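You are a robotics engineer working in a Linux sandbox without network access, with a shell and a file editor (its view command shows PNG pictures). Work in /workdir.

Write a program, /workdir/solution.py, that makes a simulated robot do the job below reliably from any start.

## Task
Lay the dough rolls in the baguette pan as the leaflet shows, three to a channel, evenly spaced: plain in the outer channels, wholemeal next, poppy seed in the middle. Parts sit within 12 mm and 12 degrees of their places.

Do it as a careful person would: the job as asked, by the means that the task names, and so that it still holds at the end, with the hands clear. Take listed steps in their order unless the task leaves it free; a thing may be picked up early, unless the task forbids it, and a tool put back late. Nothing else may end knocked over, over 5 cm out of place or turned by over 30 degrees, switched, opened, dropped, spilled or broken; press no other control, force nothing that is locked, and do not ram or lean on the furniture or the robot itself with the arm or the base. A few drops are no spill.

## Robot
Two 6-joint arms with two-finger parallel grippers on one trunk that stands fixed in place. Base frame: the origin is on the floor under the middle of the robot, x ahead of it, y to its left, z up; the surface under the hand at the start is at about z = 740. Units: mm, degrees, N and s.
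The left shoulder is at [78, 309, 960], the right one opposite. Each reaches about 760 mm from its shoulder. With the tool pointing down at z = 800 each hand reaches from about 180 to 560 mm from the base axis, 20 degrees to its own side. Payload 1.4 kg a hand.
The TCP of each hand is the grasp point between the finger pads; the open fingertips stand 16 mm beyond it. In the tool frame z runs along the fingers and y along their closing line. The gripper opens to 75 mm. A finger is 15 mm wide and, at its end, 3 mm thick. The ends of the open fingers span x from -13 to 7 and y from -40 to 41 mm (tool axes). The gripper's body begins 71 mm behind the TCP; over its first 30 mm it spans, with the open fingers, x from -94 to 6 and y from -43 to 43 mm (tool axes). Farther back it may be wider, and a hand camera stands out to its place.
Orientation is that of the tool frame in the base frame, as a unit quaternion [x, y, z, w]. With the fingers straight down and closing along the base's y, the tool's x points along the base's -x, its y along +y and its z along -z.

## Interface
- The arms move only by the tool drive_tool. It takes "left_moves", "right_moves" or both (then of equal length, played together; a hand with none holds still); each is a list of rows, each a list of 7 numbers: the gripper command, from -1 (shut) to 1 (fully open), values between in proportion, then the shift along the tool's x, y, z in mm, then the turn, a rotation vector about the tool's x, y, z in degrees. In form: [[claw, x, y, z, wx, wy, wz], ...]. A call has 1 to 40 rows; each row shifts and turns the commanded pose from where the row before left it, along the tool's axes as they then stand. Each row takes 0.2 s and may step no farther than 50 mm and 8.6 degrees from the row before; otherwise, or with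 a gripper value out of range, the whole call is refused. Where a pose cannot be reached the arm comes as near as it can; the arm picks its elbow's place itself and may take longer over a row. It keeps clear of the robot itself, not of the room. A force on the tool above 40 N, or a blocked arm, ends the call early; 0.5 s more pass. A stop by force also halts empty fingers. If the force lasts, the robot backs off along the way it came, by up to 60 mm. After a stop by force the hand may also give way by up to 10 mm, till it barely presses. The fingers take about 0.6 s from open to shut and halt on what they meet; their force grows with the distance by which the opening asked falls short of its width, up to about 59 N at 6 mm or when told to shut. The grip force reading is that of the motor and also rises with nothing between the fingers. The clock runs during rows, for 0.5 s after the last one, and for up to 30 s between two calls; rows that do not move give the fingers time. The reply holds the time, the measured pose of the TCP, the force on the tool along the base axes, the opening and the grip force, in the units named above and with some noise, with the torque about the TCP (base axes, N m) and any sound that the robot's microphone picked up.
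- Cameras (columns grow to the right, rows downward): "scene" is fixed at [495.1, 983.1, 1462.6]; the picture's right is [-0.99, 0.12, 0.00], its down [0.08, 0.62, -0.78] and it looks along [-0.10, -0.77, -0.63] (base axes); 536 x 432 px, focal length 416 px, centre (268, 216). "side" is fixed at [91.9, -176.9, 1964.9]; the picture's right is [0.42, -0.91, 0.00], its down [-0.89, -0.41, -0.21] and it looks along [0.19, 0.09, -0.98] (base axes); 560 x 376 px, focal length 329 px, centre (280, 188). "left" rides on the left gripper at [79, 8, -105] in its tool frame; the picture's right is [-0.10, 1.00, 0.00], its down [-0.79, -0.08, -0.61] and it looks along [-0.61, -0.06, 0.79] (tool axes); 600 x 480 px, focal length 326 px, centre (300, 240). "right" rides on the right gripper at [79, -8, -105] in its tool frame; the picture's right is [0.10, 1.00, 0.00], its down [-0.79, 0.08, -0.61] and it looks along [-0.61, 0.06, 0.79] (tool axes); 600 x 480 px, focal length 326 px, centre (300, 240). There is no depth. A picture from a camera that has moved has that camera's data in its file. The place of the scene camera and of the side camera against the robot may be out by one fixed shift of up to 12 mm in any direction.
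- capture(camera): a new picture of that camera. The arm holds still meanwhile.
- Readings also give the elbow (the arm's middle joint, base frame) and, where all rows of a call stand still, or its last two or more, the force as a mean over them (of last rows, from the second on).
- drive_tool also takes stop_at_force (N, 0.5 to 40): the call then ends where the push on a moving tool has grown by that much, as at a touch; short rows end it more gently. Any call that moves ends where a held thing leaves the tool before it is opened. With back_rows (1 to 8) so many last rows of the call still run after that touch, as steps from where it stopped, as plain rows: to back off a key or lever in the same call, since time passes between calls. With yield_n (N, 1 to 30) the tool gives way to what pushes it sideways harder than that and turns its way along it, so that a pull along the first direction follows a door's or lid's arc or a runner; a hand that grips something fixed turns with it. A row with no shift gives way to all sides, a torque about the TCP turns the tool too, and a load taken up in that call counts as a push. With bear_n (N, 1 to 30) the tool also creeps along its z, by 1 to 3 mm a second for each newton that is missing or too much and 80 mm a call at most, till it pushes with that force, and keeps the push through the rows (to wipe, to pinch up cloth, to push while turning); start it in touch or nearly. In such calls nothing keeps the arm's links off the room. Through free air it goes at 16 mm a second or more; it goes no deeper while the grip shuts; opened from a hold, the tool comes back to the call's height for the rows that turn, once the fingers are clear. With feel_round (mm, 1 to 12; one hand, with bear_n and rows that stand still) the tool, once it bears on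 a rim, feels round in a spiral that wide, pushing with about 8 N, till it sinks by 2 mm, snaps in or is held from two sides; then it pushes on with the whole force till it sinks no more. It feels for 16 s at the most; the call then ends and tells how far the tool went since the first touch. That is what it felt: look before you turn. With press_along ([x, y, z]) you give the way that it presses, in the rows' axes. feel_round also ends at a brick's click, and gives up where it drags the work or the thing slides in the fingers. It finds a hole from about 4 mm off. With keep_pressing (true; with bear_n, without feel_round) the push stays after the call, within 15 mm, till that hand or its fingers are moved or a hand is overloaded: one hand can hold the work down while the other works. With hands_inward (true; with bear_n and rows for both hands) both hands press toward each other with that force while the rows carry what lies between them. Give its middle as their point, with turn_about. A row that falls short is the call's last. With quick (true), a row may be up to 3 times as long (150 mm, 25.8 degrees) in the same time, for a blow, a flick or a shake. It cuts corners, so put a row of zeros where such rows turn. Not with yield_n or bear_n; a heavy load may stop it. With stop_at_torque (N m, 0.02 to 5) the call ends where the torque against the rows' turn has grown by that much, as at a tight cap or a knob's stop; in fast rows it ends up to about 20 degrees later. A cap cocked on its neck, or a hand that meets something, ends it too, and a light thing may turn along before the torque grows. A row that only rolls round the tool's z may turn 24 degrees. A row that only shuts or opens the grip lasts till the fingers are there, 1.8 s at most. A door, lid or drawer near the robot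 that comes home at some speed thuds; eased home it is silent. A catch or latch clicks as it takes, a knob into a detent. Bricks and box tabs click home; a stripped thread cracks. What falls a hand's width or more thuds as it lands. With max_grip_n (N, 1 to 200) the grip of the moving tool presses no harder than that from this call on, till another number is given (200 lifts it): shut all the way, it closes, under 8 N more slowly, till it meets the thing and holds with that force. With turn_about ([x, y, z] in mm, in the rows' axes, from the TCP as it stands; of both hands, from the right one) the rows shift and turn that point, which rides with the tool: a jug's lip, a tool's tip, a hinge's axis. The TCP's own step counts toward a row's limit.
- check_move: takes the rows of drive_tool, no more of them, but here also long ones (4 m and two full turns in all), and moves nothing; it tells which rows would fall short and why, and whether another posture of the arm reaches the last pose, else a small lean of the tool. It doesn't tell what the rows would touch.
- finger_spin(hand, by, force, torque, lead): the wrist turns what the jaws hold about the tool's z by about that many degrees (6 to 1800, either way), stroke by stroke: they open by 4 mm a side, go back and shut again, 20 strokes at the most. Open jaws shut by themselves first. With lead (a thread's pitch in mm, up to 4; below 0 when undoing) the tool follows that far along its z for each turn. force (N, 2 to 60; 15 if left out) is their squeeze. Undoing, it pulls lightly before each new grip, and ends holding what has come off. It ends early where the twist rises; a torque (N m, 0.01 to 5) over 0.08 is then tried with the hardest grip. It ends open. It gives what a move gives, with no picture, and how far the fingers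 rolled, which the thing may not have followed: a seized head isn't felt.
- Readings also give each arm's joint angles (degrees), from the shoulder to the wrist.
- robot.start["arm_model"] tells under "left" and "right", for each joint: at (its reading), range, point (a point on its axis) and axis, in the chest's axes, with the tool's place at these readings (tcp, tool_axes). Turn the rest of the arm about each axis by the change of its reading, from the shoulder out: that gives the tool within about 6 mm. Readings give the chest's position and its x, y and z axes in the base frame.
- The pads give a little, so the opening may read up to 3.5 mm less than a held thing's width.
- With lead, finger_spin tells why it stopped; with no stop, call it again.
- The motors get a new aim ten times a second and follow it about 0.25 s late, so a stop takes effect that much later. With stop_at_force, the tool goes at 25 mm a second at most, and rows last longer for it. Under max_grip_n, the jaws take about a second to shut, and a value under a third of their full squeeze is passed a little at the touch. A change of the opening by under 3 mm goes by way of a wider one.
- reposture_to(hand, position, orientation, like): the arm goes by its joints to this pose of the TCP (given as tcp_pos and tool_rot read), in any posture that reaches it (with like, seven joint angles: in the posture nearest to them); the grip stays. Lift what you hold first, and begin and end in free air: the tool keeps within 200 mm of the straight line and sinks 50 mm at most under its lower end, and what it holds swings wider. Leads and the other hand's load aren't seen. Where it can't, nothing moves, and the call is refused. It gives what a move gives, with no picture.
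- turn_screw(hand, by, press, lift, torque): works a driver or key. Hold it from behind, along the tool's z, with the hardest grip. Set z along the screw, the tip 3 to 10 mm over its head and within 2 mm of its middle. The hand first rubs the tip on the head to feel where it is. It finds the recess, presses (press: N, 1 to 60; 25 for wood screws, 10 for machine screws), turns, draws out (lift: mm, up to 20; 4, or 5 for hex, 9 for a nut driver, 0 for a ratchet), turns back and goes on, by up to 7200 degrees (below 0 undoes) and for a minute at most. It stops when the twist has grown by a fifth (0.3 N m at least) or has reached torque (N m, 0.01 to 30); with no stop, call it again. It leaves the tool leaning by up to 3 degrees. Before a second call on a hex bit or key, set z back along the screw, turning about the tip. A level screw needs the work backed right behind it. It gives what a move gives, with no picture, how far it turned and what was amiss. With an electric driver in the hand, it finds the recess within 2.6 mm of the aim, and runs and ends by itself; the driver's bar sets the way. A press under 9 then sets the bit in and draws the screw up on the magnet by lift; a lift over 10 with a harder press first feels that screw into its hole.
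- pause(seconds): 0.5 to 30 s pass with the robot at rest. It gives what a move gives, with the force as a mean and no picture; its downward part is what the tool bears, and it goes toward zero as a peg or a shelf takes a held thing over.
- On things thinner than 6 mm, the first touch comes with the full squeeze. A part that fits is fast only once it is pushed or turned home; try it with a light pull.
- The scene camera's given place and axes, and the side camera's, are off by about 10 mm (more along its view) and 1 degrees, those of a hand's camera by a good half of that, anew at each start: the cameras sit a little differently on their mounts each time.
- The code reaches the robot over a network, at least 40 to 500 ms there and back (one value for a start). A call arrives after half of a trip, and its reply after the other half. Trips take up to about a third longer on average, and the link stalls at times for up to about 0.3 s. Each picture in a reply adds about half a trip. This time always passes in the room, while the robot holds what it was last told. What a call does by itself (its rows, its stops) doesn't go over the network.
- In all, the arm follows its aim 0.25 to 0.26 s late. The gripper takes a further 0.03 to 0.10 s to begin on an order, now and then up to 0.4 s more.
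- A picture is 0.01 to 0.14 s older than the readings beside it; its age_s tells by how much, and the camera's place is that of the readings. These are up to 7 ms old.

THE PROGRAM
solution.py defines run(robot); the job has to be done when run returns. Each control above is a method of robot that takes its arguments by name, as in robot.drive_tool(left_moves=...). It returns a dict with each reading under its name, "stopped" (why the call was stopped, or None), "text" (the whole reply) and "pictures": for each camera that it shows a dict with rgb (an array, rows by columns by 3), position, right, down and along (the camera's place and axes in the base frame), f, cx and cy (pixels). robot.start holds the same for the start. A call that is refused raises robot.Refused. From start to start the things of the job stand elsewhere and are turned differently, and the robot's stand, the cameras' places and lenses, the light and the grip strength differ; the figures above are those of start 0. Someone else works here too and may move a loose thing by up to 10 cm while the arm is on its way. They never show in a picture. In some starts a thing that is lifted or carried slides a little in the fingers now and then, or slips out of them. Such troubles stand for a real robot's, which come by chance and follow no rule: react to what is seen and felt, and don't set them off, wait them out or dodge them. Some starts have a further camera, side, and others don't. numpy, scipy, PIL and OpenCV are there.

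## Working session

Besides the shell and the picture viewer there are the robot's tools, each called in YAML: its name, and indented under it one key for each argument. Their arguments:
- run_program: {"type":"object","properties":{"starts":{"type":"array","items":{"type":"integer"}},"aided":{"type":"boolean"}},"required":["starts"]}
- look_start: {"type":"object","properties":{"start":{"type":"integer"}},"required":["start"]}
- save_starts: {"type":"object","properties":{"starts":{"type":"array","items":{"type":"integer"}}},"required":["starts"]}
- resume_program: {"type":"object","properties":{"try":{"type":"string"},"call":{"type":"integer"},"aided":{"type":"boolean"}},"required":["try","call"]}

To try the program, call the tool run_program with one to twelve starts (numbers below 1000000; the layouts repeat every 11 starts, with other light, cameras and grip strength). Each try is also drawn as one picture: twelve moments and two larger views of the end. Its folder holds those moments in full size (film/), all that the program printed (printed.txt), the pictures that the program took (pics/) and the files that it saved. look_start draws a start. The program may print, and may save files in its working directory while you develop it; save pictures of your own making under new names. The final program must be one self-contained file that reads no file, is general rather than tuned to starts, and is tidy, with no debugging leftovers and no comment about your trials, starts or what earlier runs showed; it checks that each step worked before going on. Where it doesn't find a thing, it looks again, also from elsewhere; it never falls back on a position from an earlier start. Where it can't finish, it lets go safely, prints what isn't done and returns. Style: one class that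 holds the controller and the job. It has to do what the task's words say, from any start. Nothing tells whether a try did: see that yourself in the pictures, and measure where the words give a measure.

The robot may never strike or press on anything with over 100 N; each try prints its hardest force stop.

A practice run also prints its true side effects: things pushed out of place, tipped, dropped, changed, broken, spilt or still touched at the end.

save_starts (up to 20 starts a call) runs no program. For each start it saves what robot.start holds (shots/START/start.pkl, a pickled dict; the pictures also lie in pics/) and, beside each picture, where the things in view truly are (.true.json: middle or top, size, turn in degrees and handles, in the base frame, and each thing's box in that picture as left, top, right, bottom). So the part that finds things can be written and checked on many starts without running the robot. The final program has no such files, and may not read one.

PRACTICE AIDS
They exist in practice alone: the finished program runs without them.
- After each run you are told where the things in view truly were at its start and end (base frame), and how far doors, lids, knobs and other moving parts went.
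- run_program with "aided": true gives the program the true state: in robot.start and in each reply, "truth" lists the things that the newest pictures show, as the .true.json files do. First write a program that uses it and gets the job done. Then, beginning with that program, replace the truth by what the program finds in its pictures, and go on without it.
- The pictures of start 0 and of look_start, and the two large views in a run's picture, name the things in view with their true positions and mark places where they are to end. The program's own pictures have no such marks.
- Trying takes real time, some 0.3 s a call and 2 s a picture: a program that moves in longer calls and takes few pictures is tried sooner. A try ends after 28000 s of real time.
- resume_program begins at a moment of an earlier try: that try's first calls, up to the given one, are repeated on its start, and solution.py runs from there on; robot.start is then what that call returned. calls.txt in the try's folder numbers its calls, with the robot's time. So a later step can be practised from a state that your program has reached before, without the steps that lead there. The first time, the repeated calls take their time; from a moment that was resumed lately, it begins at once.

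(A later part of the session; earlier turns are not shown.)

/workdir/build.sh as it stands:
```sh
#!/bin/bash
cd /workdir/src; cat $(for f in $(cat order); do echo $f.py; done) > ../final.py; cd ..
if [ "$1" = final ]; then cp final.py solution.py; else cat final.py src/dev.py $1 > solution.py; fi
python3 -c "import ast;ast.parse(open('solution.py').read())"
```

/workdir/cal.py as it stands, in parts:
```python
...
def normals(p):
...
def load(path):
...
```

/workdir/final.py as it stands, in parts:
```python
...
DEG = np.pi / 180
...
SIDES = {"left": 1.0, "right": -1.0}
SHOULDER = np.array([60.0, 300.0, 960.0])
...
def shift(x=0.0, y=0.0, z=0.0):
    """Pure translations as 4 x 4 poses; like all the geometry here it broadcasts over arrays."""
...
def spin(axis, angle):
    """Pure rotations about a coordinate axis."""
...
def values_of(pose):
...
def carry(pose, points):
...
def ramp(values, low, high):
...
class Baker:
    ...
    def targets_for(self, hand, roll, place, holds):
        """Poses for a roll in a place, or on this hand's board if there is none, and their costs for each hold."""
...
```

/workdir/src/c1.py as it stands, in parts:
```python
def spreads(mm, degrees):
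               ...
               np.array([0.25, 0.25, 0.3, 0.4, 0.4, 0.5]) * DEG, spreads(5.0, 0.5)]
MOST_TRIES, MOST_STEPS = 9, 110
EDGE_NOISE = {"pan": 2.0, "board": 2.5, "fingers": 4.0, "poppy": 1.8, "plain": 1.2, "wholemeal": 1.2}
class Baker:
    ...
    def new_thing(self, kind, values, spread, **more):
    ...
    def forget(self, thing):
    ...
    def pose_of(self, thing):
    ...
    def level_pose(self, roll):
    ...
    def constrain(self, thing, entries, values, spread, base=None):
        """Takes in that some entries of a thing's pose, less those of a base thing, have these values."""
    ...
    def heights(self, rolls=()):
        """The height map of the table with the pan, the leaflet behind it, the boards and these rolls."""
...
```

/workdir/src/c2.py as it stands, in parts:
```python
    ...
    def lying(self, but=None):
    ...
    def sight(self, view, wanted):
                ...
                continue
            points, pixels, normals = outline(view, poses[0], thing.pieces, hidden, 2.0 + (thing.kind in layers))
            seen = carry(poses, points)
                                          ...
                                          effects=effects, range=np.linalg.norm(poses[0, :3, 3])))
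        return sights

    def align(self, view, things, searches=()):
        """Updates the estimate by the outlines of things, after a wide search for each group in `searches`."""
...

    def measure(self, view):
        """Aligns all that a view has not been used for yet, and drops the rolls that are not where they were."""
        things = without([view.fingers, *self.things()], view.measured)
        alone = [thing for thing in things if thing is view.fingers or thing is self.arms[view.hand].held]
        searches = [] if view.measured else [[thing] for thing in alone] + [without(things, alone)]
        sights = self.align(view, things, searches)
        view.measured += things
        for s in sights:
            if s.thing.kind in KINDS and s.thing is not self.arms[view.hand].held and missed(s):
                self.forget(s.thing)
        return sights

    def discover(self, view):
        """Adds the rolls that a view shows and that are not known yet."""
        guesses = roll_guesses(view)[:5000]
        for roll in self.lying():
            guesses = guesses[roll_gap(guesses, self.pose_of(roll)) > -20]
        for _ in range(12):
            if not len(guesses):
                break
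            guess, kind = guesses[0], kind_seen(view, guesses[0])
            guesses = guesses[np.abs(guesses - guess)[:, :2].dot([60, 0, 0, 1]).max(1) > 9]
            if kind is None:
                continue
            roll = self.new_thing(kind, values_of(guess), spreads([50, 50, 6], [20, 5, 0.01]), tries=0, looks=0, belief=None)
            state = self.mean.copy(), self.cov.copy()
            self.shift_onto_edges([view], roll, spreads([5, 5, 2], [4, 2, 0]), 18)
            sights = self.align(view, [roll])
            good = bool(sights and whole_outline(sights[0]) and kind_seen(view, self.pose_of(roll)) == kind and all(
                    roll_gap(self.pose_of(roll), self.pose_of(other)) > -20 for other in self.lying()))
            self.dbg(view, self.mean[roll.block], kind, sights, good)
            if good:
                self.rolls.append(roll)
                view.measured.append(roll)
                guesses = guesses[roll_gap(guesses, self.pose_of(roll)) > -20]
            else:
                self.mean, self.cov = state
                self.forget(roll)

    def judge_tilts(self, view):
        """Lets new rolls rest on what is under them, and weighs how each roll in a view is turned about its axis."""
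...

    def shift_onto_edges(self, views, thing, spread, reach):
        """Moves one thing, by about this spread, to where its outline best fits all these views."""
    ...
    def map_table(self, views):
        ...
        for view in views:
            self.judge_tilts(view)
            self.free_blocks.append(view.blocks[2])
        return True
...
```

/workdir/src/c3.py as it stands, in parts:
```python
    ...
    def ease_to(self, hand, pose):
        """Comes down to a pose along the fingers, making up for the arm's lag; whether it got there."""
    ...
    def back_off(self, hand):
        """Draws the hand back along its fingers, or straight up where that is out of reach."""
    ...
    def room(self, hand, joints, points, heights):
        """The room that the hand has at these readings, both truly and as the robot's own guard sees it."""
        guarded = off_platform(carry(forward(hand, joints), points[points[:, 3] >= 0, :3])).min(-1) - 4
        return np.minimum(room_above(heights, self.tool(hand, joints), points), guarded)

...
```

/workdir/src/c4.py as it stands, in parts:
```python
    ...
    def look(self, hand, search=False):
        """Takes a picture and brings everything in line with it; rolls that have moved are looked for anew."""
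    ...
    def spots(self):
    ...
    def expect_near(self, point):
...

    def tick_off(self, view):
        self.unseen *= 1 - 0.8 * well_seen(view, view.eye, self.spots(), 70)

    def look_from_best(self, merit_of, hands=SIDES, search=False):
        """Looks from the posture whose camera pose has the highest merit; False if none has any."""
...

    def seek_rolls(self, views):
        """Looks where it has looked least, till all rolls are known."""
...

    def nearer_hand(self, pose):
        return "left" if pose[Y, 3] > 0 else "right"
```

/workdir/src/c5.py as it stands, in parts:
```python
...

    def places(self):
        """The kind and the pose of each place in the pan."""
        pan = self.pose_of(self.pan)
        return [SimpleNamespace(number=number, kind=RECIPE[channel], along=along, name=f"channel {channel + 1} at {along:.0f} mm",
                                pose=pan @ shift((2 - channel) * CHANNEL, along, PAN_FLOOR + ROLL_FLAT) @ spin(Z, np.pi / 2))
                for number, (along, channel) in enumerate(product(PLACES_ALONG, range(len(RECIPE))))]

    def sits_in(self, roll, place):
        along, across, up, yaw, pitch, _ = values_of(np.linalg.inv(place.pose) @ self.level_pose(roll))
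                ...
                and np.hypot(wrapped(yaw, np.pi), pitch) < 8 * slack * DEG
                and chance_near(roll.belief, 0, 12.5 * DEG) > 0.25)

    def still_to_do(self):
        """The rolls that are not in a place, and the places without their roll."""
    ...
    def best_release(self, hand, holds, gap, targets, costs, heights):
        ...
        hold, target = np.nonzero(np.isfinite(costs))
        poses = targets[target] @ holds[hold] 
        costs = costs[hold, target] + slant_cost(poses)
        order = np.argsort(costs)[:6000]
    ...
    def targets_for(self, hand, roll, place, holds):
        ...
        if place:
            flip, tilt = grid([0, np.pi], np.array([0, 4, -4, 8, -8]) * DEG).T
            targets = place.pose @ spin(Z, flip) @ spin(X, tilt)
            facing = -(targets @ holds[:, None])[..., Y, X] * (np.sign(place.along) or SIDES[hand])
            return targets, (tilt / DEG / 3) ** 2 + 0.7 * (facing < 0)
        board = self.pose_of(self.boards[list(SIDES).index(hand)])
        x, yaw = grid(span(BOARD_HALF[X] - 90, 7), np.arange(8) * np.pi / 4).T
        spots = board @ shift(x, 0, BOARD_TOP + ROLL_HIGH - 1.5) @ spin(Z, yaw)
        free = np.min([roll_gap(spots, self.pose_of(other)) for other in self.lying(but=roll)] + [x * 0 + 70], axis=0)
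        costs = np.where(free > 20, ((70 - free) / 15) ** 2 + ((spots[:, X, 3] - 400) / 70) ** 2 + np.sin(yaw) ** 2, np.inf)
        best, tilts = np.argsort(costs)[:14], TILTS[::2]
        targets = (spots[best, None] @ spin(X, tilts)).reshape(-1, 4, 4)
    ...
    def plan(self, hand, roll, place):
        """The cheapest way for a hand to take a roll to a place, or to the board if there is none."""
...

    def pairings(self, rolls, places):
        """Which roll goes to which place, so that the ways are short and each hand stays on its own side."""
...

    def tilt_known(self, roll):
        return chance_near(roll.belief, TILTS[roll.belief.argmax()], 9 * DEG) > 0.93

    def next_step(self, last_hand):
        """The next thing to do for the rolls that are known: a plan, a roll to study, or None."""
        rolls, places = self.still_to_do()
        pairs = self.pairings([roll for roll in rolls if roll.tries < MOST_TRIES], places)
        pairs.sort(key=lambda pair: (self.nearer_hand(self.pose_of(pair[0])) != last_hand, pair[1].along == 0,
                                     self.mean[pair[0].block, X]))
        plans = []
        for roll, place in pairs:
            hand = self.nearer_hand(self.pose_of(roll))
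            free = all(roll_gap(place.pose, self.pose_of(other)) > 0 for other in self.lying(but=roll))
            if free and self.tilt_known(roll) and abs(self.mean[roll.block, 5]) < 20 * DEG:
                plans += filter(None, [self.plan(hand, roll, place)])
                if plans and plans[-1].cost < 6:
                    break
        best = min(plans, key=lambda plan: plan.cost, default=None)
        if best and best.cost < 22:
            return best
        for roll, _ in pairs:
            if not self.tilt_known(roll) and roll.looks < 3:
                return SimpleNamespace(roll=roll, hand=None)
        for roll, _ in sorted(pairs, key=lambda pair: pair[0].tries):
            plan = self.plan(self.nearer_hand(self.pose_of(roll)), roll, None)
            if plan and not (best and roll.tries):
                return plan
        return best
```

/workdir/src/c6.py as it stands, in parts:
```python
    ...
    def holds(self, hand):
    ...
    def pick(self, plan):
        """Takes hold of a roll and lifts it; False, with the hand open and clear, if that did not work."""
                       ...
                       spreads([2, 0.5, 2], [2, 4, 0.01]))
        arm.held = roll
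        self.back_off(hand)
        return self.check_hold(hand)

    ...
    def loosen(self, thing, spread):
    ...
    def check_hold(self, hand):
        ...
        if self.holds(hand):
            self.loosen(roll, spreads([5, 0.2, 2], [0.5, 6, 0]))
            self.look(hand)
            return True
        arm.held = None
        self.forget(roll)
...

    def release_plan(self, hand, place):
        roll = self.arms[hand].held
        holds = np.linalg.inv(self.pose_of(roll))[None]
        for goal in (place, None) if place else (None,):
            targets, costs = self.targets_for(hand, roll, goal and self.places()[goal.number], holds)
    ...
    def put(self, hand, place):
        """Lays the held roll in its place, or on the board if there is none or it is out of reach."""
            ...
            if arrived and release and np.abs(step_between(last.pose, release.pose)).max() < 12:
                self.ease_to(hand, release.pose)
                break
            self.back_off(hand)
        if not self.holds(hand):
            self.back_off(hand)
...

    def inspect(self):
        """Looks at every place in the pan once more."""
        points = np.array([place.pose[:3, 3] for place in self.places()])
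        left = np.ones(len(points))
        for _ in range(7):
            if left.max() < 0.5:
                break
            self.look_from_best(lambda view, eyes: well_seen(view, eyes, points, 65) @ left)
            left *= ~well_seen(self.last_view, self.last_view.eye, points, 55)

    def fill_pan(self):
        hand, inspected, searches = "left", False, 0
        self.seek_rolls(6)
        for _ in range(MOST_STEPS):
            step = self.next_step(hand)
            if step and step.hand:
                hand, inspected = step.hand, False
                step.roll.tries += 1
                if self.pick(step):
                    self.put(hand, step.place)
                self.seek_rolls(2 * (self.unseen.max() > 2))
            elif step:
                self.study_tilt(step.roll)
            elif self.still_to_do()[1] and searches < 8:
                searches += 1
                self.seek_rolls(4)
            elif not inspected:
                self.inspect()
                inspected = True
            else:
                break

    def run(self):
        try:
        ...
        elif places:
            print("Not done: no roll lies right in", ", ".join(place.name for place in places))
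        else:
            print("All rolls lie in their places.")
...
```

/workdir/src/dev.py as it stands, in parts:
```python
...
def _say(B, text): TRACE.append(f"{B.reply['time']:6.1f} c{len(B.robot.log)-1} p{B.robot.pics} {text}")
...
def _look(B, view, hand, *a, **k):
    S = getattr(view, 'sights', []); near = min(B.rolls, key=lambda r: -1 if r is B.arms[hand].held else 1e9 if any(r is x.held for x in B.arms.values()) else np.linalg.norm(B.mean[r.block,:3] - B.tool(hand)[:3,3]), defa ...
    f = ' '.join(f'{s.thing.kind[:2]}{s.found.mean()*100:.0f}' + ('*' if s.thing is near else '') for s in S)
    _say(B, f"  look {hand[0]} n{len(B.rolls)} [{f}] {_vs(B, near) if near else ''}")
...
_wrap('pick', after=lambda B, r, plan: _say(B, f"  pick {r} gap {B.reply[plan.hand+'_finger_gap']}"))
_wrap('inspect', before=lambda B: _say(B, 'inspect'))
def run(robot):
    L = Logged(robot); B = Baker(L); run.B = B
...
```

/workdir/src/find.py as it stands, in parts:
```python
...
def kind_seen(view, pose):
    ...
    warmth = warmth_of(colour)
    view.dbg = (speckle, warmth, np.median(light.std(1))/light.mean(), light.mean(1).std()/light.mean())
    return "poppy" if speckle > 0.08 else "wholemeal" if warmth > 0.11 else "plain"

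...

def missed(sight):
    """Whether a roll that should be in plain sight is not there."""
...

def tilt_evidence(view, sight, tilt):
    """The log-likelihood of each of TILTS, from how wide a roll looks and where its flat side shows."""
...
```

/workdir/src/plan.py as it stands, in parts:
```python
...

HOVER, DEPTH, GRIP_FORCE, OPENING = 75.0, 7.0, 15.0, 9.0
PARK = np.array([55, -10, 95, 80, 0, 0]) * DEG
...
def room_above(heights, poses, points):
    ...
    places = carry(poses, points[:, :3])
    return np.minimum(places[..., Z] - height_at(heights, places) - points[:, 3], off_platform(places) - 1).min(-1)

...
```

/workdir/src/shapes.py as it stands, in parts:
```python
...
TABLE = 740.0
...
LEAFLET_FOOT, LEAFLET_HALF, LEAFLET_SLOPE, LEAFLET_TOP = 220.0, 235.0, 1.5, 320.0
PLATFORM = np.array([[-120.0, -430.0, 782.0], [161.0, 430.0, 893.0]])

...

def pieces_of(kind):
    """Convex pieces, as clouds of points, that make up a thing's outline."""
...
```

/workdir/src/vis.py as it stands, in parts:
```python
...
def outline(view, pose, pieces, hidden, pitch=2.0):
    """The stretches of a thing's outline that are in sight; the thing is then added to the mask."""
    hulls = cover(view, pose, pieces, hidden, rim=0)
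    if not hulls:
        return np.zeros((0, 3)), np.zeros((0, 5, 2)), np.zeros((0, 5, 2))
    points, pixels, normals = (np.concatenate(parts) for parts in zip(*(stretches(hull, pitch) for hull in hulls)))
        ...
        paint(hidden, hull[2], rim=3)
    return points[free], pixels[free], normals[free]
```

View /workdir/v/a.png

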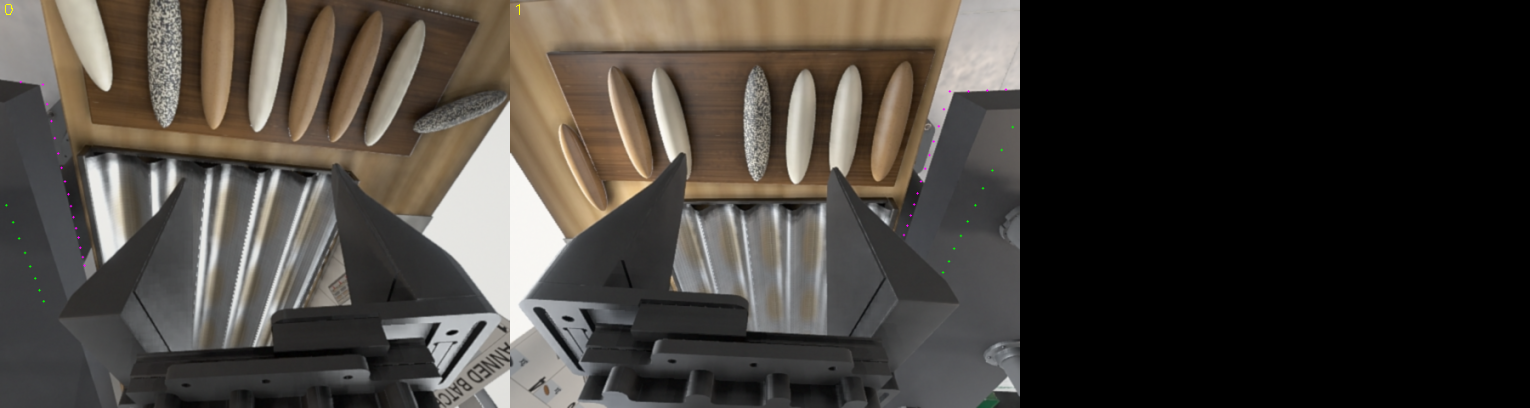

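```bash
cd /workdir; cp -r src old/src3; python3 - <<'E'
import re
def sub(f,a,b,n=1):
    s=open('src/'+f).read(); assert s.count(a)>=1,(f,a); open('src/'+f,'w').write(s.replace(a,b) if n==0 else s.replace(a,b,n))
def cut(f,start,end,new):
    s=open('src/'+f).read(); i=s.index(start); j=s.index(end,i+1) if end else len(s); open('src/'+f,'w').write(s[:i]+new+s[j:])
open('ed.py','w').write('''def sub(f,a,b,n=1):
    s=open('src/'+f).read(); assert s.count(a)>=1,(f,a); open('src/'+f,'w').write(s.replace(a,b) if n==0 else s.replace(a,b,n))
def cut(f,start,end,new):
    s=open('src/'+f).read(); i=s.index(start); j=s.index(end,i+1) if end else len(s); open('src/'+f,'w').write(s[:i]+new+s[j:])
''')
# vis
sub('vis.py','''    """The stretches of a thing's outline that are in sight; the thing is then added to the mask."""''','''    """The stretches of a thing's outline, and which are in sight; the thing is then added to the mask."""''')
sub('vis.py','np.zeros((0, 5, 2)), np.zeros((0, 5, 2))','np.zeros((0, 5, 2)), np.zeros((0, 5, 2)), np.zeros(0, bool)')
sub('vis.py','return points[free], pixels[free], normals[free]','return points, pixels, normals, free')
# shapes
sub('shapes.py','[161.0, 430.0, 893.0]])','[153.0, 430.0, 893.0]])\nGUARD_MARGIN = 12.0')
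sub('shapes.py','def pieces_of(kind):','''def over_pan(points):
    return np.all(np.abs(points[..., :2]) < PAN_HALF, axis=-1)


def behind_pan(points, eye):
    """Which points the pan's ridges hide from an eye, all in the pan's frame."""
    ways = (eye - points) / np.linalg.norm(eye - points, axis=1, keepdims=True)
    rays = points[:, None] + ways[:, None] * np.arange(6, 70, 4)[:, None]
    return (over_pan(rays) & (rays[..., Z] < pan_height(rays[..., X]) + 1.5)).any(1)


def pieces_of(kind):''')
sub('plan.py','off_platform(places) - 1)','off_platform(places) - 3)')
sub('plan.py','GRIP_FORCE, OPENING = 75.0, 7.0, 15.0, 9.0','GRIP_FORCE, OPENING = 75.0, 7.0, 12.0, 9.0\nUPRIGHT_GAP = 31.8')
sub('c3.py','.min(-1) - 4\n','.min(-1) - GUARD_MARGIN\n')
# find
sub('find.py',"    view.dbg = (speckle, warmth, np.median(light.std(1))/light.mean(), light.mean(1).std()/light.mean())\n","")
cut('find.py','def missed(','def tilt_evidence','''def sight_quality(view, eyes, points, radius):
    """How good a sight, from 0 to 1, a camera like this view's has from these poses of a ball round each point."""
    seen = carry(np.linalg.inv(eyes), points).reshape(-1, len(points), 3)
    ranges, above = (values.reshape(-1, len(points)) for values in (
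        np.linalg.norm(seen, axis=-1), eyes[..., None, Z, 3] - points[:, Z]))
    clear = (sample(view.free, project(view, seen)) * ranges / view.focal > radius) & (seen[..., Z] > 60)
    quality = clear * ramp(ranges, 500, 300) * ramp(above / ranges, 0.4, 0.85)
    return quality.reshape(eyes.shape[:-2] + (len(points),))


''')
# c2
cut('c2.py','            points, pixels, normals = outline(','        return sights\n','''            points, pixels, normals, free = outline(view, poses[0], thing.pieces, hidden, 2.0 + (thing.kind in layers))
            free &= np.linalg.norm(carry(poses[0], points), axis=1) < (700 if thing.kind in layers else 560)
            if thing.kind in KINDS and thing is not arm.held and self.pan:
                to_pan = np.linalg.inv(self.pose_of(self.pan))
                free &= ~behind_pan(carry(to_pan @ own[0], points), (to_pan @ view.eye)[:3, 3])
            if free.sum() < 4:
                continue
            across = (project(view, carry(poses, points[free])) * normals[free, 2]).sum(-1)
            effects = np.zeros((free.sum(), self.mean.size))
            effects[:, columns] = (across[1:] - across[0]).T / 1e-4
            sights.append(SimpleNamespace(thing=thing, points=points[free], pixels=pixels[free], normals=normals[free],
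                                          effects=effects, share=free.mean(), range=np.linalg.norm(poses[0, :3, 3])))
''')
cut('c2.py','    def measure(','    def shift_onto_edges','''    def measure(self, view):
        """Aligns all that a view has not been used for yet, and checks that the rolls are where they were."""
        things = without([view.fingers, *self.things()], view.measured)
        alone = [thing for thing in things if thing is view.fingers or thing is self.arms[view.hand].held]
        searches = [] if view.measured else [[thing] for thing in alone] + [without(things, alone)]
        sights = self.align(view, things, searches)
        view.measured += things
        for sight in sights:
            if not without([sight.thing], self.lying()) and len(sight.found) >= 18 and sight.range < 450:
                self.review(view, sight)
        return sights

    def fit_roll(self, view, roll):
        self.shift_onto_edges([view], roll, spreads([5, 5, 2.5], [4, 3.5, 0]), 20)
        return next(iter(self.align(view, [roll])), None)

    def review(self, view, sight):
        """Fits a roll anew if its outline was not found; doubts it if that fails, and drops it in a good view."""
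        roll, found = sight.thing, sight.found.mean()
        if found < 0.75:
            mean, cov = self.mean.copy(), self.cov.copy()
            self.loosen(roll, spreads([8, 8, 3], [5, 4, 0]))
            anew = self.fit_roll(view, roll)
            if anew and anew.share > 0.55 and anew.found.mean() > max(0.8, found + 0.2):
                found = anew.found.mean()
            else:
                self.mean, self.cov = mean, cov
        kind = kind_seen(view, self.pose_of(roll))
        roll.doubted = found < (0.4 if kind == "poppy" else 0.55) or kind not in (None, roll.kind)
        if roll.doubted and sight.share > 0.75 and sight.range < 330:
            self.forget(roll)

    def discover(self, view):
        """Adds the rolls that a view shows and that are not known yet."""
        guesses = roll_guesses(view)[:5000]
        for roll in self.lying():
            guesses = guesses[roll_gap(guesses, self.pose_of(roll)) > -20]
        for _ in range(12):
            if not len(guesses):
                break
            guess, kind = guesses[0], kind_seen(view, guesses[0])
            guesses = guesses[np.abs(guesses - guess)[:, :2].dot([60, 0, 0, 1]).max(1) > 9]
            if kind is None:
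                continue
            roll = self.new_thing(kind, values_of(guess), spreads([50, 50, 6], [20, 5, 0.01]),
                                  tries=0, looks=0, belief=None, doubted=False)
            state = self.mean.copy(), self.cov.copy()
            sight = self.fit_roll(view, roll)
            if sight and whole_outline(sight) and kind_seen(view, self.pose_of(roll)) == kind and all(
                    roll_gap(self.pose_of(roll), self.pose_of(other)) > -20 for other in self.lying()):
                roll.doubted = sight.found.mean() < 0.85
                self.rolls.append(roll)
                view.measured.append(roll)
                guesses = guesses[roll_gap(guesses, self.pose_of(roll)) > -20]
            else:
                self.mean, self.cov = state
                self.forget(roll)

    def in_pan(self, roll):
        return over_pan((np.linalg.inv(self.pose_of(self.pan)) @ self.pose_of(roll))[:3, 3])

    def judge_tilts(self, view, undisturbed=False):
        """Lets new rolls rest on what is under them, and weighs how each roll in a view is turned about its axis."""
        for roll in self.lying():
            if roll.belief is None:
                x, y, _, yaw, _, _ = self.mean[roll.block]
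                z, pitch, even = resting(self.heights(self.lying(but=roll)), x, y, yaw)
                laid = undisturbed and even and z > TABLE + ROLL_FLAT + 3
                roll.belief = tilt_prior(0, 2 * DEG, 0.04 if laid else 0.7)
                self.constrain(roll, [Z, 4], [z + (not laid), pitch], [0.6, 0.6 * DEG] if laid else [3, 4 * DEG])
        on_flat = [roll for roll in self.lying() if not self.in_pan(roll)]
        for s in self.sight(view, on_flat) if on_flat else []:
            if s.share > 0.5 and s.range < 400 and not s.thing.doubted:
                s.thing.belief = s.thing.belief + tilt_evidence(view, s, self.mean[s.thing.block, 3:])
                self.mean[s.thing.block, 5] = TILTS[s.thing.belief.argmax()]

''')
sub('c2.py','            self.judge_tilts(view)\n','            self.judge_tilts(view, undisturbed=True)\n')
cut('c2.py','\n    def dbg',None,'')
# c4
cut('c4.py','    def tick_off','    def look_from_best','''    def tick_off(self, view):
        self.unseen *= 1 - 0.85 * sight_quality(view, view.eye, self.spots(), 70)

''')
cut('c4.py','    def seek_rolls','    def nearer_hand','''    def all_known(self):
        return all(sum(roll.kind == kind for roll in self.rolls) >= len(PLACES_ALONG) * RECIPE.count(kind)
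                   for kind in KINDS)

    def seek_rolls(self):
        """Looks where a roll is likeliest to have been overlooked."""
        likely = np.argsort(-self.unseen * self.rng.uniform(0.5, 1, len(SPOTS)))[:200]
        points, weights = self.spots()[likely], self.unseen[likely]
        self.look_from_best(lambda view, eyes: sight_quality(view, eyes, points, 70) @ weights, search=True)

    def study(self, roll):
        """Looks closely at a roll: from above if it is in doubt, else from where its likely tilts differ most."""
        pose, weights = self.level_pose(roll), chances(roll.belief)
        widths = breadth(TILTS[:, None] - TILTS)
        telling = np.sqrt((widths - (widths @ weights)[:, None]) ** 2 @ weights)

        def merit_of(view, eyes):
            x, y, z = carry(np.linalg.inv(pose), eyes[:, :3, 3]).T
            quality = sight_quality(view, eyes, carry(pose, grid(span(72, 5), [0], [0])), 22)
            distance = np.maximum(np.sqrt(x ** 2 + y ** 2 + z ** 2), 170)
            if roll.doubted:
                return quality.min(-1) * z / distance ** 2
            return (quality.min(-1) > 0.1) * np.interp(np.arctan2(-y, z), TILTS, telling) * np.hypot(y, z) / distance ** 2

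        roll.looks += 1
        self.look_from_best(merit_of, [self.nearer_hand(pose)])

''')
# c5
cut('c5.py','    def places(','    def sits_in','''    def places(self):
        """The places in the pan, in the leaflet's order: channel by channel, from the far side."""
        pan = self.pose_of(self.pan)
        return [SimpleNamespace(number=number, channel=channel, along=along, kind=RECIPE[channel],
                                pose=pan @ shift((2 - channel) * CHANNEL, along, PAN_FLOOR + ROLL_FLAT) @ spin(Z, np.pi / 2))
                for number, (channel, along) in enumerate(product(range(len(RECIPE)), PLACES_ALONG))]

''')
sub('c5.py',"chance_near(roll.belief, 0, 12.5 * DEG) > 0.25)","chance_near(roll.belief, 0, 12.5 * DEG) > 0.5)")
sub('c5.py',"np.array([0, 4, -4, 8, -8]) * DEG","np.array([0, 3, -3, 6, -6]) * DEG")
sub('c5.py',"(tilt / DEG / 3) ** 2 + 0.7 * (facing < 0)","(tilt / DEG / 2) ** 2 + 2 * (facing < 0)")
sub('c5.py',"span(BOARD_HALF[X] - 90, 7), np.arange(8) * np.pi / 4","span(BOARD_HALF[X] - 45, 27), np.arange(12) * np.pi / 6")
sub('c5.py','''        costs = np.where(free > 20, ((70 - free) / 15) ** 2 + ((spots[:, X, 3] - 400) / 70) ** 2 + np.sin(yaw) ** 2, np.inf)
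''','''        fits = (free > 16) & (np.abs(x) + ROLL_HALF * np.abs(np.cos(yaw)) < BOARD_HALF[X] - 30)
        costs = np.where(fits, ((70 - free) / 20) ** 2 + ((spots[:, X, 3] - 400) / 70) ** 2 + np.sin(yaw) ** 2, np.inf)
''')
sub('c5.py',"holds[hold] \n","holds[hold]\n")
cut('c5.py','    def pairings(',None,'''    def tilt_known(self, roll):
        return chance_near(roll.belief, TILTS[roll.belief.argmax()], 9 * DEG) > 0.93

    def ready(self, roll):
        """Whether a roll is known to lie near enough to upright to go straight into the pan."""
        return self.tilt_known(roll) and abs(self.mean[roll.block, 5]) < 20 * DEG

    def pairings(self, rolls, places):
        """Which roll goes to which place: each hand on its own side, awkward rolls last, far ones first."""
        costs = np.full((len(rolls), len(places)), 1e6)
        for i, roll in enumerate(rolls):
            start = self.pose_of(roll)
            shoulder = SHOULDER * [1, SIDES[self.nearer_hand(start)], 1]
            haste = start[X, 3] / 500 - 3 * (not self.ready(roll) or start[X, 3] > 690) - roll.tries / 2
            for j, place in enumerate(places):
                stretch = max(np.linalg.norm((place.pose[:3, 3] - shoulder)[:2]) - 500, 0)
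                if roll.kind == place.kind:
                    costs[i, j] = (((place.pose - start)[Y, 3] / 100) ** 2 + (stretch / 60) ** 2
                                   + (haste + 40) * place.channel - 50 * (roll_gap(start, place.pose) < -10))
        pairs = [(rolls[i], places[j]) for i, j in zip(*linear_sum_assignment(costs)) if costs[i, j] < 1e6]
        return sorted(pairs, key=lambda pair: pair[1].number)

    def step_for(self, roll, place):
        """The next step in getting a roll to a place: a plan, a roll to study, or None."""
        hand = self.nearer_hand(self.pose_of(roll))
        for other in self.lying(but=roll):
            if roll_gap(place.pose, self.pose_of(other)) < 0:
                return self.plan(self.nearer_hand(self.pose_of(other)), other, None) if other.tries < MOST_TRIES else None
        if not self.tilt_known(roll) and not self.in_pan(roll) and roll.looks < MOST_LOOKS:
            return SimpleNamespace(roll=roll, hand=None)
        plans = [self.plan(hand, roll, place)] if self.ready(roll) else [None]
        if not plans[0] or plans[0].cost > 22:
            plans.append(self.plan(hand, roll, None))
            if plans[1] and self.ready(roll) and roll.tries:
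                plans[1].cost += 25
        return min(filter(None, plans), key=lambda plan: plan.cost, default=None)

    def next_step(self):
        """The next thing to do for the rolls that are known, or None."""
        for roll in self.rolls:
            if roll.doubted and roll.looks < MOST_LOOKS:
                return SimpleNamespace(roll=roll, hand=None)
        rolls, places = self.still_to_do()
        pairs = self.pairings([roll for roll in rolls if roll.tries < MOST_TRIES and not roll.doubted], places)
        return next(filter(None, (self.step_for(*pair) for pair in pairs)), None)
''')
sub('c1.py','MOST_TRIES, MOST_STEPS = 9, 110','MOST_TRIES, MOST_LOOKS, MOST_SEARCHES, MOST_STEPS = 9, 4, 40, 200')
# c6
sub('c6.py','''        arm.held = roll
        self.back_off(hand)
''','''        arm.held, arm.first_gap = roll, self.reply[hand + "_finger_gap"]
        self.back_off(hand)
''')
sub('c6.py','''            self.loosen(roll, spreads([5, 0.2, 2], [0.5, 6, 0]))
            self.look(hand)
''','''            self.loosen(roll, spreads([5, 0.2, 2], [0.5, 6, 0]))
            self.look(hand)
            self.feel_tilt(hand)
''')
sub('c6.py','''    def release_plan(''','''    def feel_tilt(self, hand):
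        """Doubts the held roll's tilt if the fingers have closed farther than they should on it."""
        arm, gap = self.arms[hand], self.reply[hand + "_finger_gap"]
        roll, hold = arm.held, np.linalg.inv(self.pose_of(arm.held))
        square = abs(hold[X, 3]) < 16 and abs(hold[Z, Y]) < 0.13
        if square and arm.first_gap < UPRIGHT_GAP and self.tilt_known(roll):
            roll.belief = roll.belief - 12 * (np.abs(wrapped(TILTS - TILTS[roll.belief.argmax()], np.pi)) < 9 * DEG)
            roll.belief = np.maximum(roll.belief, roll.belief.max() - 3)
        elif gap < max(arm.first_gap - 1.2, UPRIGHT_GAP * square) and self.tilt_known(roll):
            roll.belief = tilt_prior(TILTS[roll.belief.argmax()], 9 * DEG, 0.02)

    def release_plan(''')
sub('c6.py','''        for goal in (place, None) if place else (None,):''','''        for goal in (place, None) if place and self.tilt_known(roll) else (None,):''')
sub('c6.py','''                self.ease_to(hand, release.pose)
                break
            self.back_off(hand)
''','''                if self.ease_to(hand, release.pose) or not self.holds(hand):
                    break
                self.expect_near(release.pose[:3, 3])
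                release = self.release_plan(hand, None)
            self.back_off(hand)
''')
cut('c6.py','    def inspect(','    def run(','''    def inspect(self):
        """Looks at every place in the pan once more."""
        points = np.array([place.pose[:3, 3] for place in self.places()])
        left = np.ones(len(points))
        for _ in range(7):
            if left.max() < 0.5:
                break
            self.look_from_best(lambda view, eyes: sight_quality(view, eyes, points, 65) @ left)
            left *= 1 - sight_quality(self.last_view, self.last_view.eye, points, 55)

    def fill_pan(self):
        inspected, searches, patience = False, 0, 8
        for _ in range(MOST_STEPS):
            missing = not self.all_known() and searches < MOST_SEARCHES
            step = None if missing and patience else self.next_step()
            if step and step.hand:
                known, inspected = len(self.rolls), False
                step.roll.tries += 1
                if self.pick(step):
                    self.put(step.hand, step.place)
                patience = 5 * (len(self.rolls) < known)
            elif step:
                self.study(step.roll)
            elif missing:
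                searches, patience = searches + 1, max(patience - 1, 0)
                self.seek_rolls()
            elif not inspected:
                self.inspect()
                inspected = True
            else:
                break

''')
sub('c6.py','''", ".join(place.name for place in places))''','''", ".join(
                f"channel {place.channel + 1} at {place.along:.0f} mm" for place in places))''')
sub('dev.py',"_wrap('inspect',","_wrap('seek_rolls', before=lambda B: _say(B, 'seek'))\n_wrap('inspect',")
sub('dev.py',"f'{s.thing.kind[:2]}{s.found.mean()*100:.0f}' +","f'{s.thing.kind[:2]}{s.found.mean()*100:.0f}' + ('?' if getattr(s.thing, 'doubted', 0) else '') +")
E
cat t_p.py
```

```text
exec(open('off.py').read())
BO={0:((61,429.5,2.8),(48.6,-431,-3.9)),1:((52,457.5,-5),(48,-435,1.7)),10:((37,419,-.9),(51.5,-440.5,.8)),2:((73.6,461.5,-3.5),(33.4,-467,-2)),3:((34.5,465,.5),(67,-443,-4.9)),5:((45,443,3.4),(40,-429,-1.8)),6:((72,464,2),(53,-416,.7)),8:((54,436,-2.2),(48,-466,-3.5)),9:((39.5,442.6,.1),(49.6,-427.7,-1.7))}
def world(n):
    st=pickle.load(open(f'shots/{n}/start.pkl','rb')); B=Baker(SimpleNamespace(start=st))
    T=pickle.load(open(f'runs/014_start{n}/log.pkl','rb'))[0][2]['truth']; px,py=[t for t in T if 'pan' in t['name']][0]['centre'][:2]
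    B.pan=B.new_thing('pan',[px,py,740,0,0,0],np.ones(6)); B.boards=[B.new_thing('board',[px+b[0],py+b[1],740,b[2]*DEG,0,0],np.ones(6)) for b in BO[n]]
    for t in T:
        if 'roll' in t['name']:
            x,y,z=axis_of(t); z2,p,e=resting(B.heights(),x,y,t['yaw']*DEG); tilt=t['tilt']*DEG*(t['tilt']>20)
            B.rolls.append(B.new_thing(kind_of(t),[x,y,z if tilt else z2,t['yaw']*DEG,p,tilt],np.ones(6),tries=0,looks=0,belief=tilt_prior(tilt,2*DEG,.01)))
    return B
def told(B,p):
    T=B.level_pose(p.roll)@p.grip
    return f"{p.roll.kind[:2]}{B.mean[p.roll.block,:2].round()}>{p.place.number if p.place else 'B'} c{p.cost:.0f} s{p.grip[0,3]:.0f} l{np.arcsin(T[2,1])/DEG:.0f} p{np.arcsin(T[2,0])/DEG:.0f} d{p.depth:.0f} g{p.gap:.0f}"
if __name__=='__main__':
  for n in map(int,sys.argv[1:]):
    B=world(n); hand='left'; out=[]; t0=time.time()
    for i in range(24):
        p=B.next_step(hand)
        if not p: break
        hand=p.hand; p.roll.tries+=1
        if p.cost>8 or not p.place: out.append(told(B,p))
        if p.place: B.mean[p.roll.block]=values_of(p.place.pose)
        else: B.mean[p.roll.block]=[400+0*i,B.mean[B.boards[hand=='right'].block,1],765.3,0,0,0]
        p.roll.belief=tilt_prior(0,2*DEG,.01)
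    r,pl=B.still_to_do(); print(n,round(time.time()-t0),i,'; '.join(out),'LEFT',[B.mean[x.block,:2].round() for x in r],[x.number for x in pl])
```

```bash
cd /workdir; python3 - <<'E'
s=open('t_p.py').read()
s=s.replace("tries=0,looks=0,","tries=0,looks=0,doubted=False,")
s=s[:s.index("if __name__")]+'''if __name__=='__main__':
  for n in map(int,sys.argv[1:]):
    B=world(n); out=[]; t0=time.time(); order=[]
    for i in range(24):
        p=B.next_step()
        if not p: break
        p.roll.tries+=1
        if p.cost>9 or not p.place: out.append(told(B,p))
        if p.place: B.mean[p.roll.block]=values_of(p.place.pose); order.append(p.place.channel)
        else:
            T,C=B.targets_for(p.hand,p.roll,None,p.grip[None]); B.mean[p.roll.block]=values_of(T[C[0].argmin()])*[1,1,0,1,0,0]+[0,0,765.3,0,0,0]
        p.roll.belief=tilt_prior(0,2*DEG,.01)
    r,pl=B.still_to_do(); print(n,round(time.time()-t0),''.join(map(str,order)),'; '.join(out),'LEFT',[B.mean[x.block,:2].round() for x in r],[x.number for x in pl])
'''
open('t_p.py','w').write(s)
E
(python3 t_p.py 0 1 2 5 > o1.txt &  python3 t_p.py 6 8 9 10 > o2.txt; wait); cat o1.txt o2.txt
```

```text
0 2 000111222333444 po[664. 514.]>6 c11 s-12 l-28 p-0 d4 g55; wh[727. 319.]>B c29 s-49 l-28 p-14 d6 g52 LEFT [] []
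1 3 00011122333444 pl[ 586. -327.]>2 c13 s17 l-24 p-22 d4 g54; wh[ 726. -346.]>11 c16 s-42 l-20 p-27 d7 g54; pl[758. 391.]>B c13 s31 l-28 p-35 d5 g52 LEFT [array([753., 596.])] [6]
2 2 000111222333444 pl[665. 553.]>0 c13 s27 l-28 p-14 d4 g54; po[739. 366.]>B c12 s41 l-20 p-30 d7 g54 LEFT [] []
5 2 000111222333444 wh[742. 440.]>B c40 s0 l40 p-0 d2 g54 LEFT [] []
6 2 000111222333444 po[756. 384.]>B c46 s42 l20 p-37 d7 g52; wh[ 709. -418.]>B c58 s-6 l24 p-29 d4 g54 LEFT [] []
8 2 000111222333444 po[689. 525.]>6 c14 s14 l28 p7 d3 g52; po[ 702. -423.]>7 c12 s-27 l-20 p15 d5 g46; wh[763. 471.]>B c47 s-24 l-48 p-0 d0 g52 LEFT [] []
9 2 000111222333444 po[716. 366.]>8 c11 s-30 l8 p-35 d7 g55; pl[692. 491.]>B c10 s-18 l20 p-31 d7 g54 LEFT [] []
10 3 000111222333444 wh[669. 421.]>3 c10 s-0 l24 p-0 d5 g55; po[ 774. -457.]>B c71 s45 l32 p-33 d2 g42; po[763. 244.]>B c22 s53 l-4 p-44 d7 g50; wh[767. 439.]>B c50 s-58 l-48 p-5 d4 g50 LEFT [] []
```

```bash
cd /workdir; ./build.sh; cat > sm.py <<'E'
"""sm.py RUN... : outcome of runs"""
import pickle,sys,glob,re,numpy as np
def final(run):
    L=pickle.load(open(run+'/log.pkl','rb')); last={}
    return L
for run in sorted(sum((glob.glob(f'runs/{a}*') for a in sys.argv[1:]),[])):
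    T=open(run+'/trace.txt').read().split('\n'); print('==',run,T[-2][:18])
    out=[]
    for i,l in enumerate(T):
        l=re.sub(r'\s+',' ',l)
        if re.search('PLAN',l) and (re.search('board|try[1-9]',l) or float(re.search(r'cost([\d.]+)',l)[1])>9) or re.search('STOP|SOUND|REFUSED|forget|ease False|pick False|no step|Error|map ',l): out.append(l[:190].replace('the commanded pose is now the measured one',''))
        elif 'STUDY' in l: out.append(l[:110])
    print('\n'.join(out)); print('seeks',sum(' seek' in l for l in T))
E
```

```text
(no output)
```

run_program:
  starts: [0,5]
  aided: true

```text
start 0: the program ran to its end; ended at 1295 s after 719 calls; force stops 0; side effects: none; picture: runs/018_start0/film.png
truly, at the start (base frame, mm): five channel baguette pan middle [380.0, -5.0, 757.0], turned -90.0 degrees; plain dough roll middle [238.0, 413.0, 767.0], turned -86.0 degrees; poppy seed dough roll middle [296.0, 414.0, 767.0], turned -88.0 degrees; wholemeal dough roll middle [354.0, 422.0, 767.0], turned -86.0 degrees; plain dough roll middle [413.0, 427.0, 767.0], turned -86.0 degrees; wholemeal dough roll middle [727.0, 319.0, 756.0], turned 67.0 degrees; wholemeal dough roll middle [494.0, 397.0, 767.0], turned 72.0 degrees; plain dough roll middle [588.0, 433.0, 767.0], turned -88.0 degrees; poppy seed dough roll middle [664.0, 514.0, 767.0], turned -65.0 degrees; wholemeal dough roll middle [220.0, -440.0, 767.0], turned 84.0 degrees; plain dough roll middle [284.0, -427.0, 767.0], turned -92.0 degrees; plain dough roll middle [343.0, -427.0, 767.0], turned -95.0 degrees; poppy seed dough roll middle [401.0, -435.0, 767.0], turned -96.0 degrees; wholemeal dough roll middle [460.0, -433.0, 767.0], turned -94.0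 degrees; plain dough roll middle [518.0, -442.0, 767.0], turned -92.0 degrees; wholemeal dough roll middle [654.0, -407.0, 767.0], turned -51.0 degrees
truly, at the end (base frame, mm): five channel baguette pan middle [380.0, -5.0, 757.0], turned -90.0 degrees; plain dough roll middle [222.0, 187.0, 761.0], turned -92.0 degrees; poppy seed dough roll middle [381.0, -5.0, 761.0], turned 89.0 degrees; wholemeal dough roll middle [459.0, -6.0, 761.0], turned 88.0 degrees; plain dough roll middle [537.0, 3.0, 761.0], turned 88.0 degrees; wholemeal dough roll middle [726.0, 319.0, 755.0], turned 62.0 degrees; wholemeal dough roll middle [459.0, 186.0, 761.0], turned 90.0 degrees; plain dough roll middle [537.0, 189.0, 761.0], turned 89.0 degrees; poppy seed dough roll middle [381.0, 190.0, 761.0], turned 89.0 degrees; wholemeal dough roll middle [459.0, -192.0, 761.0], turned 89.0 degrees; plain dough roll middle [223.0, -197.0, 761.0], turned -91.0 degrees; plain dough roll middle [225.0, -3.0, 761.0], turned 86.0 degrees; poppy seed dough roll middle [379.0, -194.0, 761.0], turned -91.0 degrees; wholemeal dough roll middle [303.0, -197.0, 761.0], turned 88.0 degrees; plain dough roll middle [535.0, -193.0, 761.0], turned -92.0 degrees; wholemeal dough roll middle [303.0, -5.0, 761.0], turned 91.0 degrees
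picture limit

start 5: the program ran to its end; ended at 1044 s after 688 calls; force stops 0; side effects: none; picture: runs/018_start5/film.png
truly, at the start (base frame, mm): five channel baguette pan middle [380.0, -5.0, 757.0], turned -90.0 degrees; plain dough roll middle [221.0, 425.0, 767.0], turned -85.0 degrees; poppy seed dough roll middle [275.0, 399.0, 767.0], turned 94.0 degrees; wholemeal dough roll middle [338.0, 435.0, 767.0], turned -85.0 degrees; plain dough roll middle [396.0, 441.0, 767.0], turned -85.0 degrees; wholemeal dough roll middle [487.0, 404.0, 767.0], turned 91.0 degrees; wholemeal dough roll middle [742.0, 440.0, 756.0], turned 97.0 degrees; plain dough roll middle [572.0, 448.0, 767.0], turned -87.0 degrees; poppy seed dough roll middle [651.0, 507.0, 767.0], turned 88.0 degrees; wholemeal dough roll middle [192.0, -441.0, 767.0], turned 107.0 degrees; plain dough roll middle [274.0, -432.0, 767.0], turned -90.0 degrees; plain dough roll middle [333.0, -430.0, 767.0], turned -93.0 degrees; poppy seed dough roll middle [391.0, -435.0, 767.0], turned -93.0 degrees; wholemeal dough roll middle [450.0, -431.0, 767.0], turned -91.0 degrees; plain dough roll middle [508.0, -437.0, 767.0], turned -90.0 degrees; wholemeal dough roll middle [636.0, -415.0, 767.0], turned 117.0 degrees
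truly, at the end (base frame, mm): five channel baguette pan middle [380.0, -5.0, 757.0], turned -90.0 degrees; plain dough roll middle [221.0, 425.0, 767.0], turned -85.0 degrees; poppy seed dough roll middle [275.0, 399.0, 767.0], turned 94.0 degrees; wholemeal dough roll middle [341.0, 437.0, 767.0], turned -92.0 degrees; plain dough roll middle [402.0, 443.0, 767.0], turned -91.0 degrees; wholemeal dough roll middle [481.0, 404.0, 767.0], turned 91.0 degrees; wholemeal dough roll middle [742.0, 440.0, 756.0], turned 97.0 degrees; plain dough roll middle [537.0, 190.0, 761.0], turned 90.0 degrees; poppy seed dough roll middle [381.0, 188.0, 761.0], turned 90.0 degrees; wholemeal dough roll middle [300.0, -435.0, 767.0], turned 88.0 degrees; plain dough roll middle [537.0, -13.0, 761.0], turned 89.0 degrees; plain dough roll middle [535.0, -197.0, 761.0], turned -92.0 degrees; poppy seed dough roll middle [404.0, -437.0, 767.0], turned -96.0 degrees; wholemeal dough roll middle [457.0, -195.0, 761.0], turned -91.0 degrees; plain dough roll middle [522.0, -440.0, 767.0], turned -94.0 degrees; wholemeal dough roll middle [636.0, -415.0, 767.0], turned 117.0 degrees
picture limit
```

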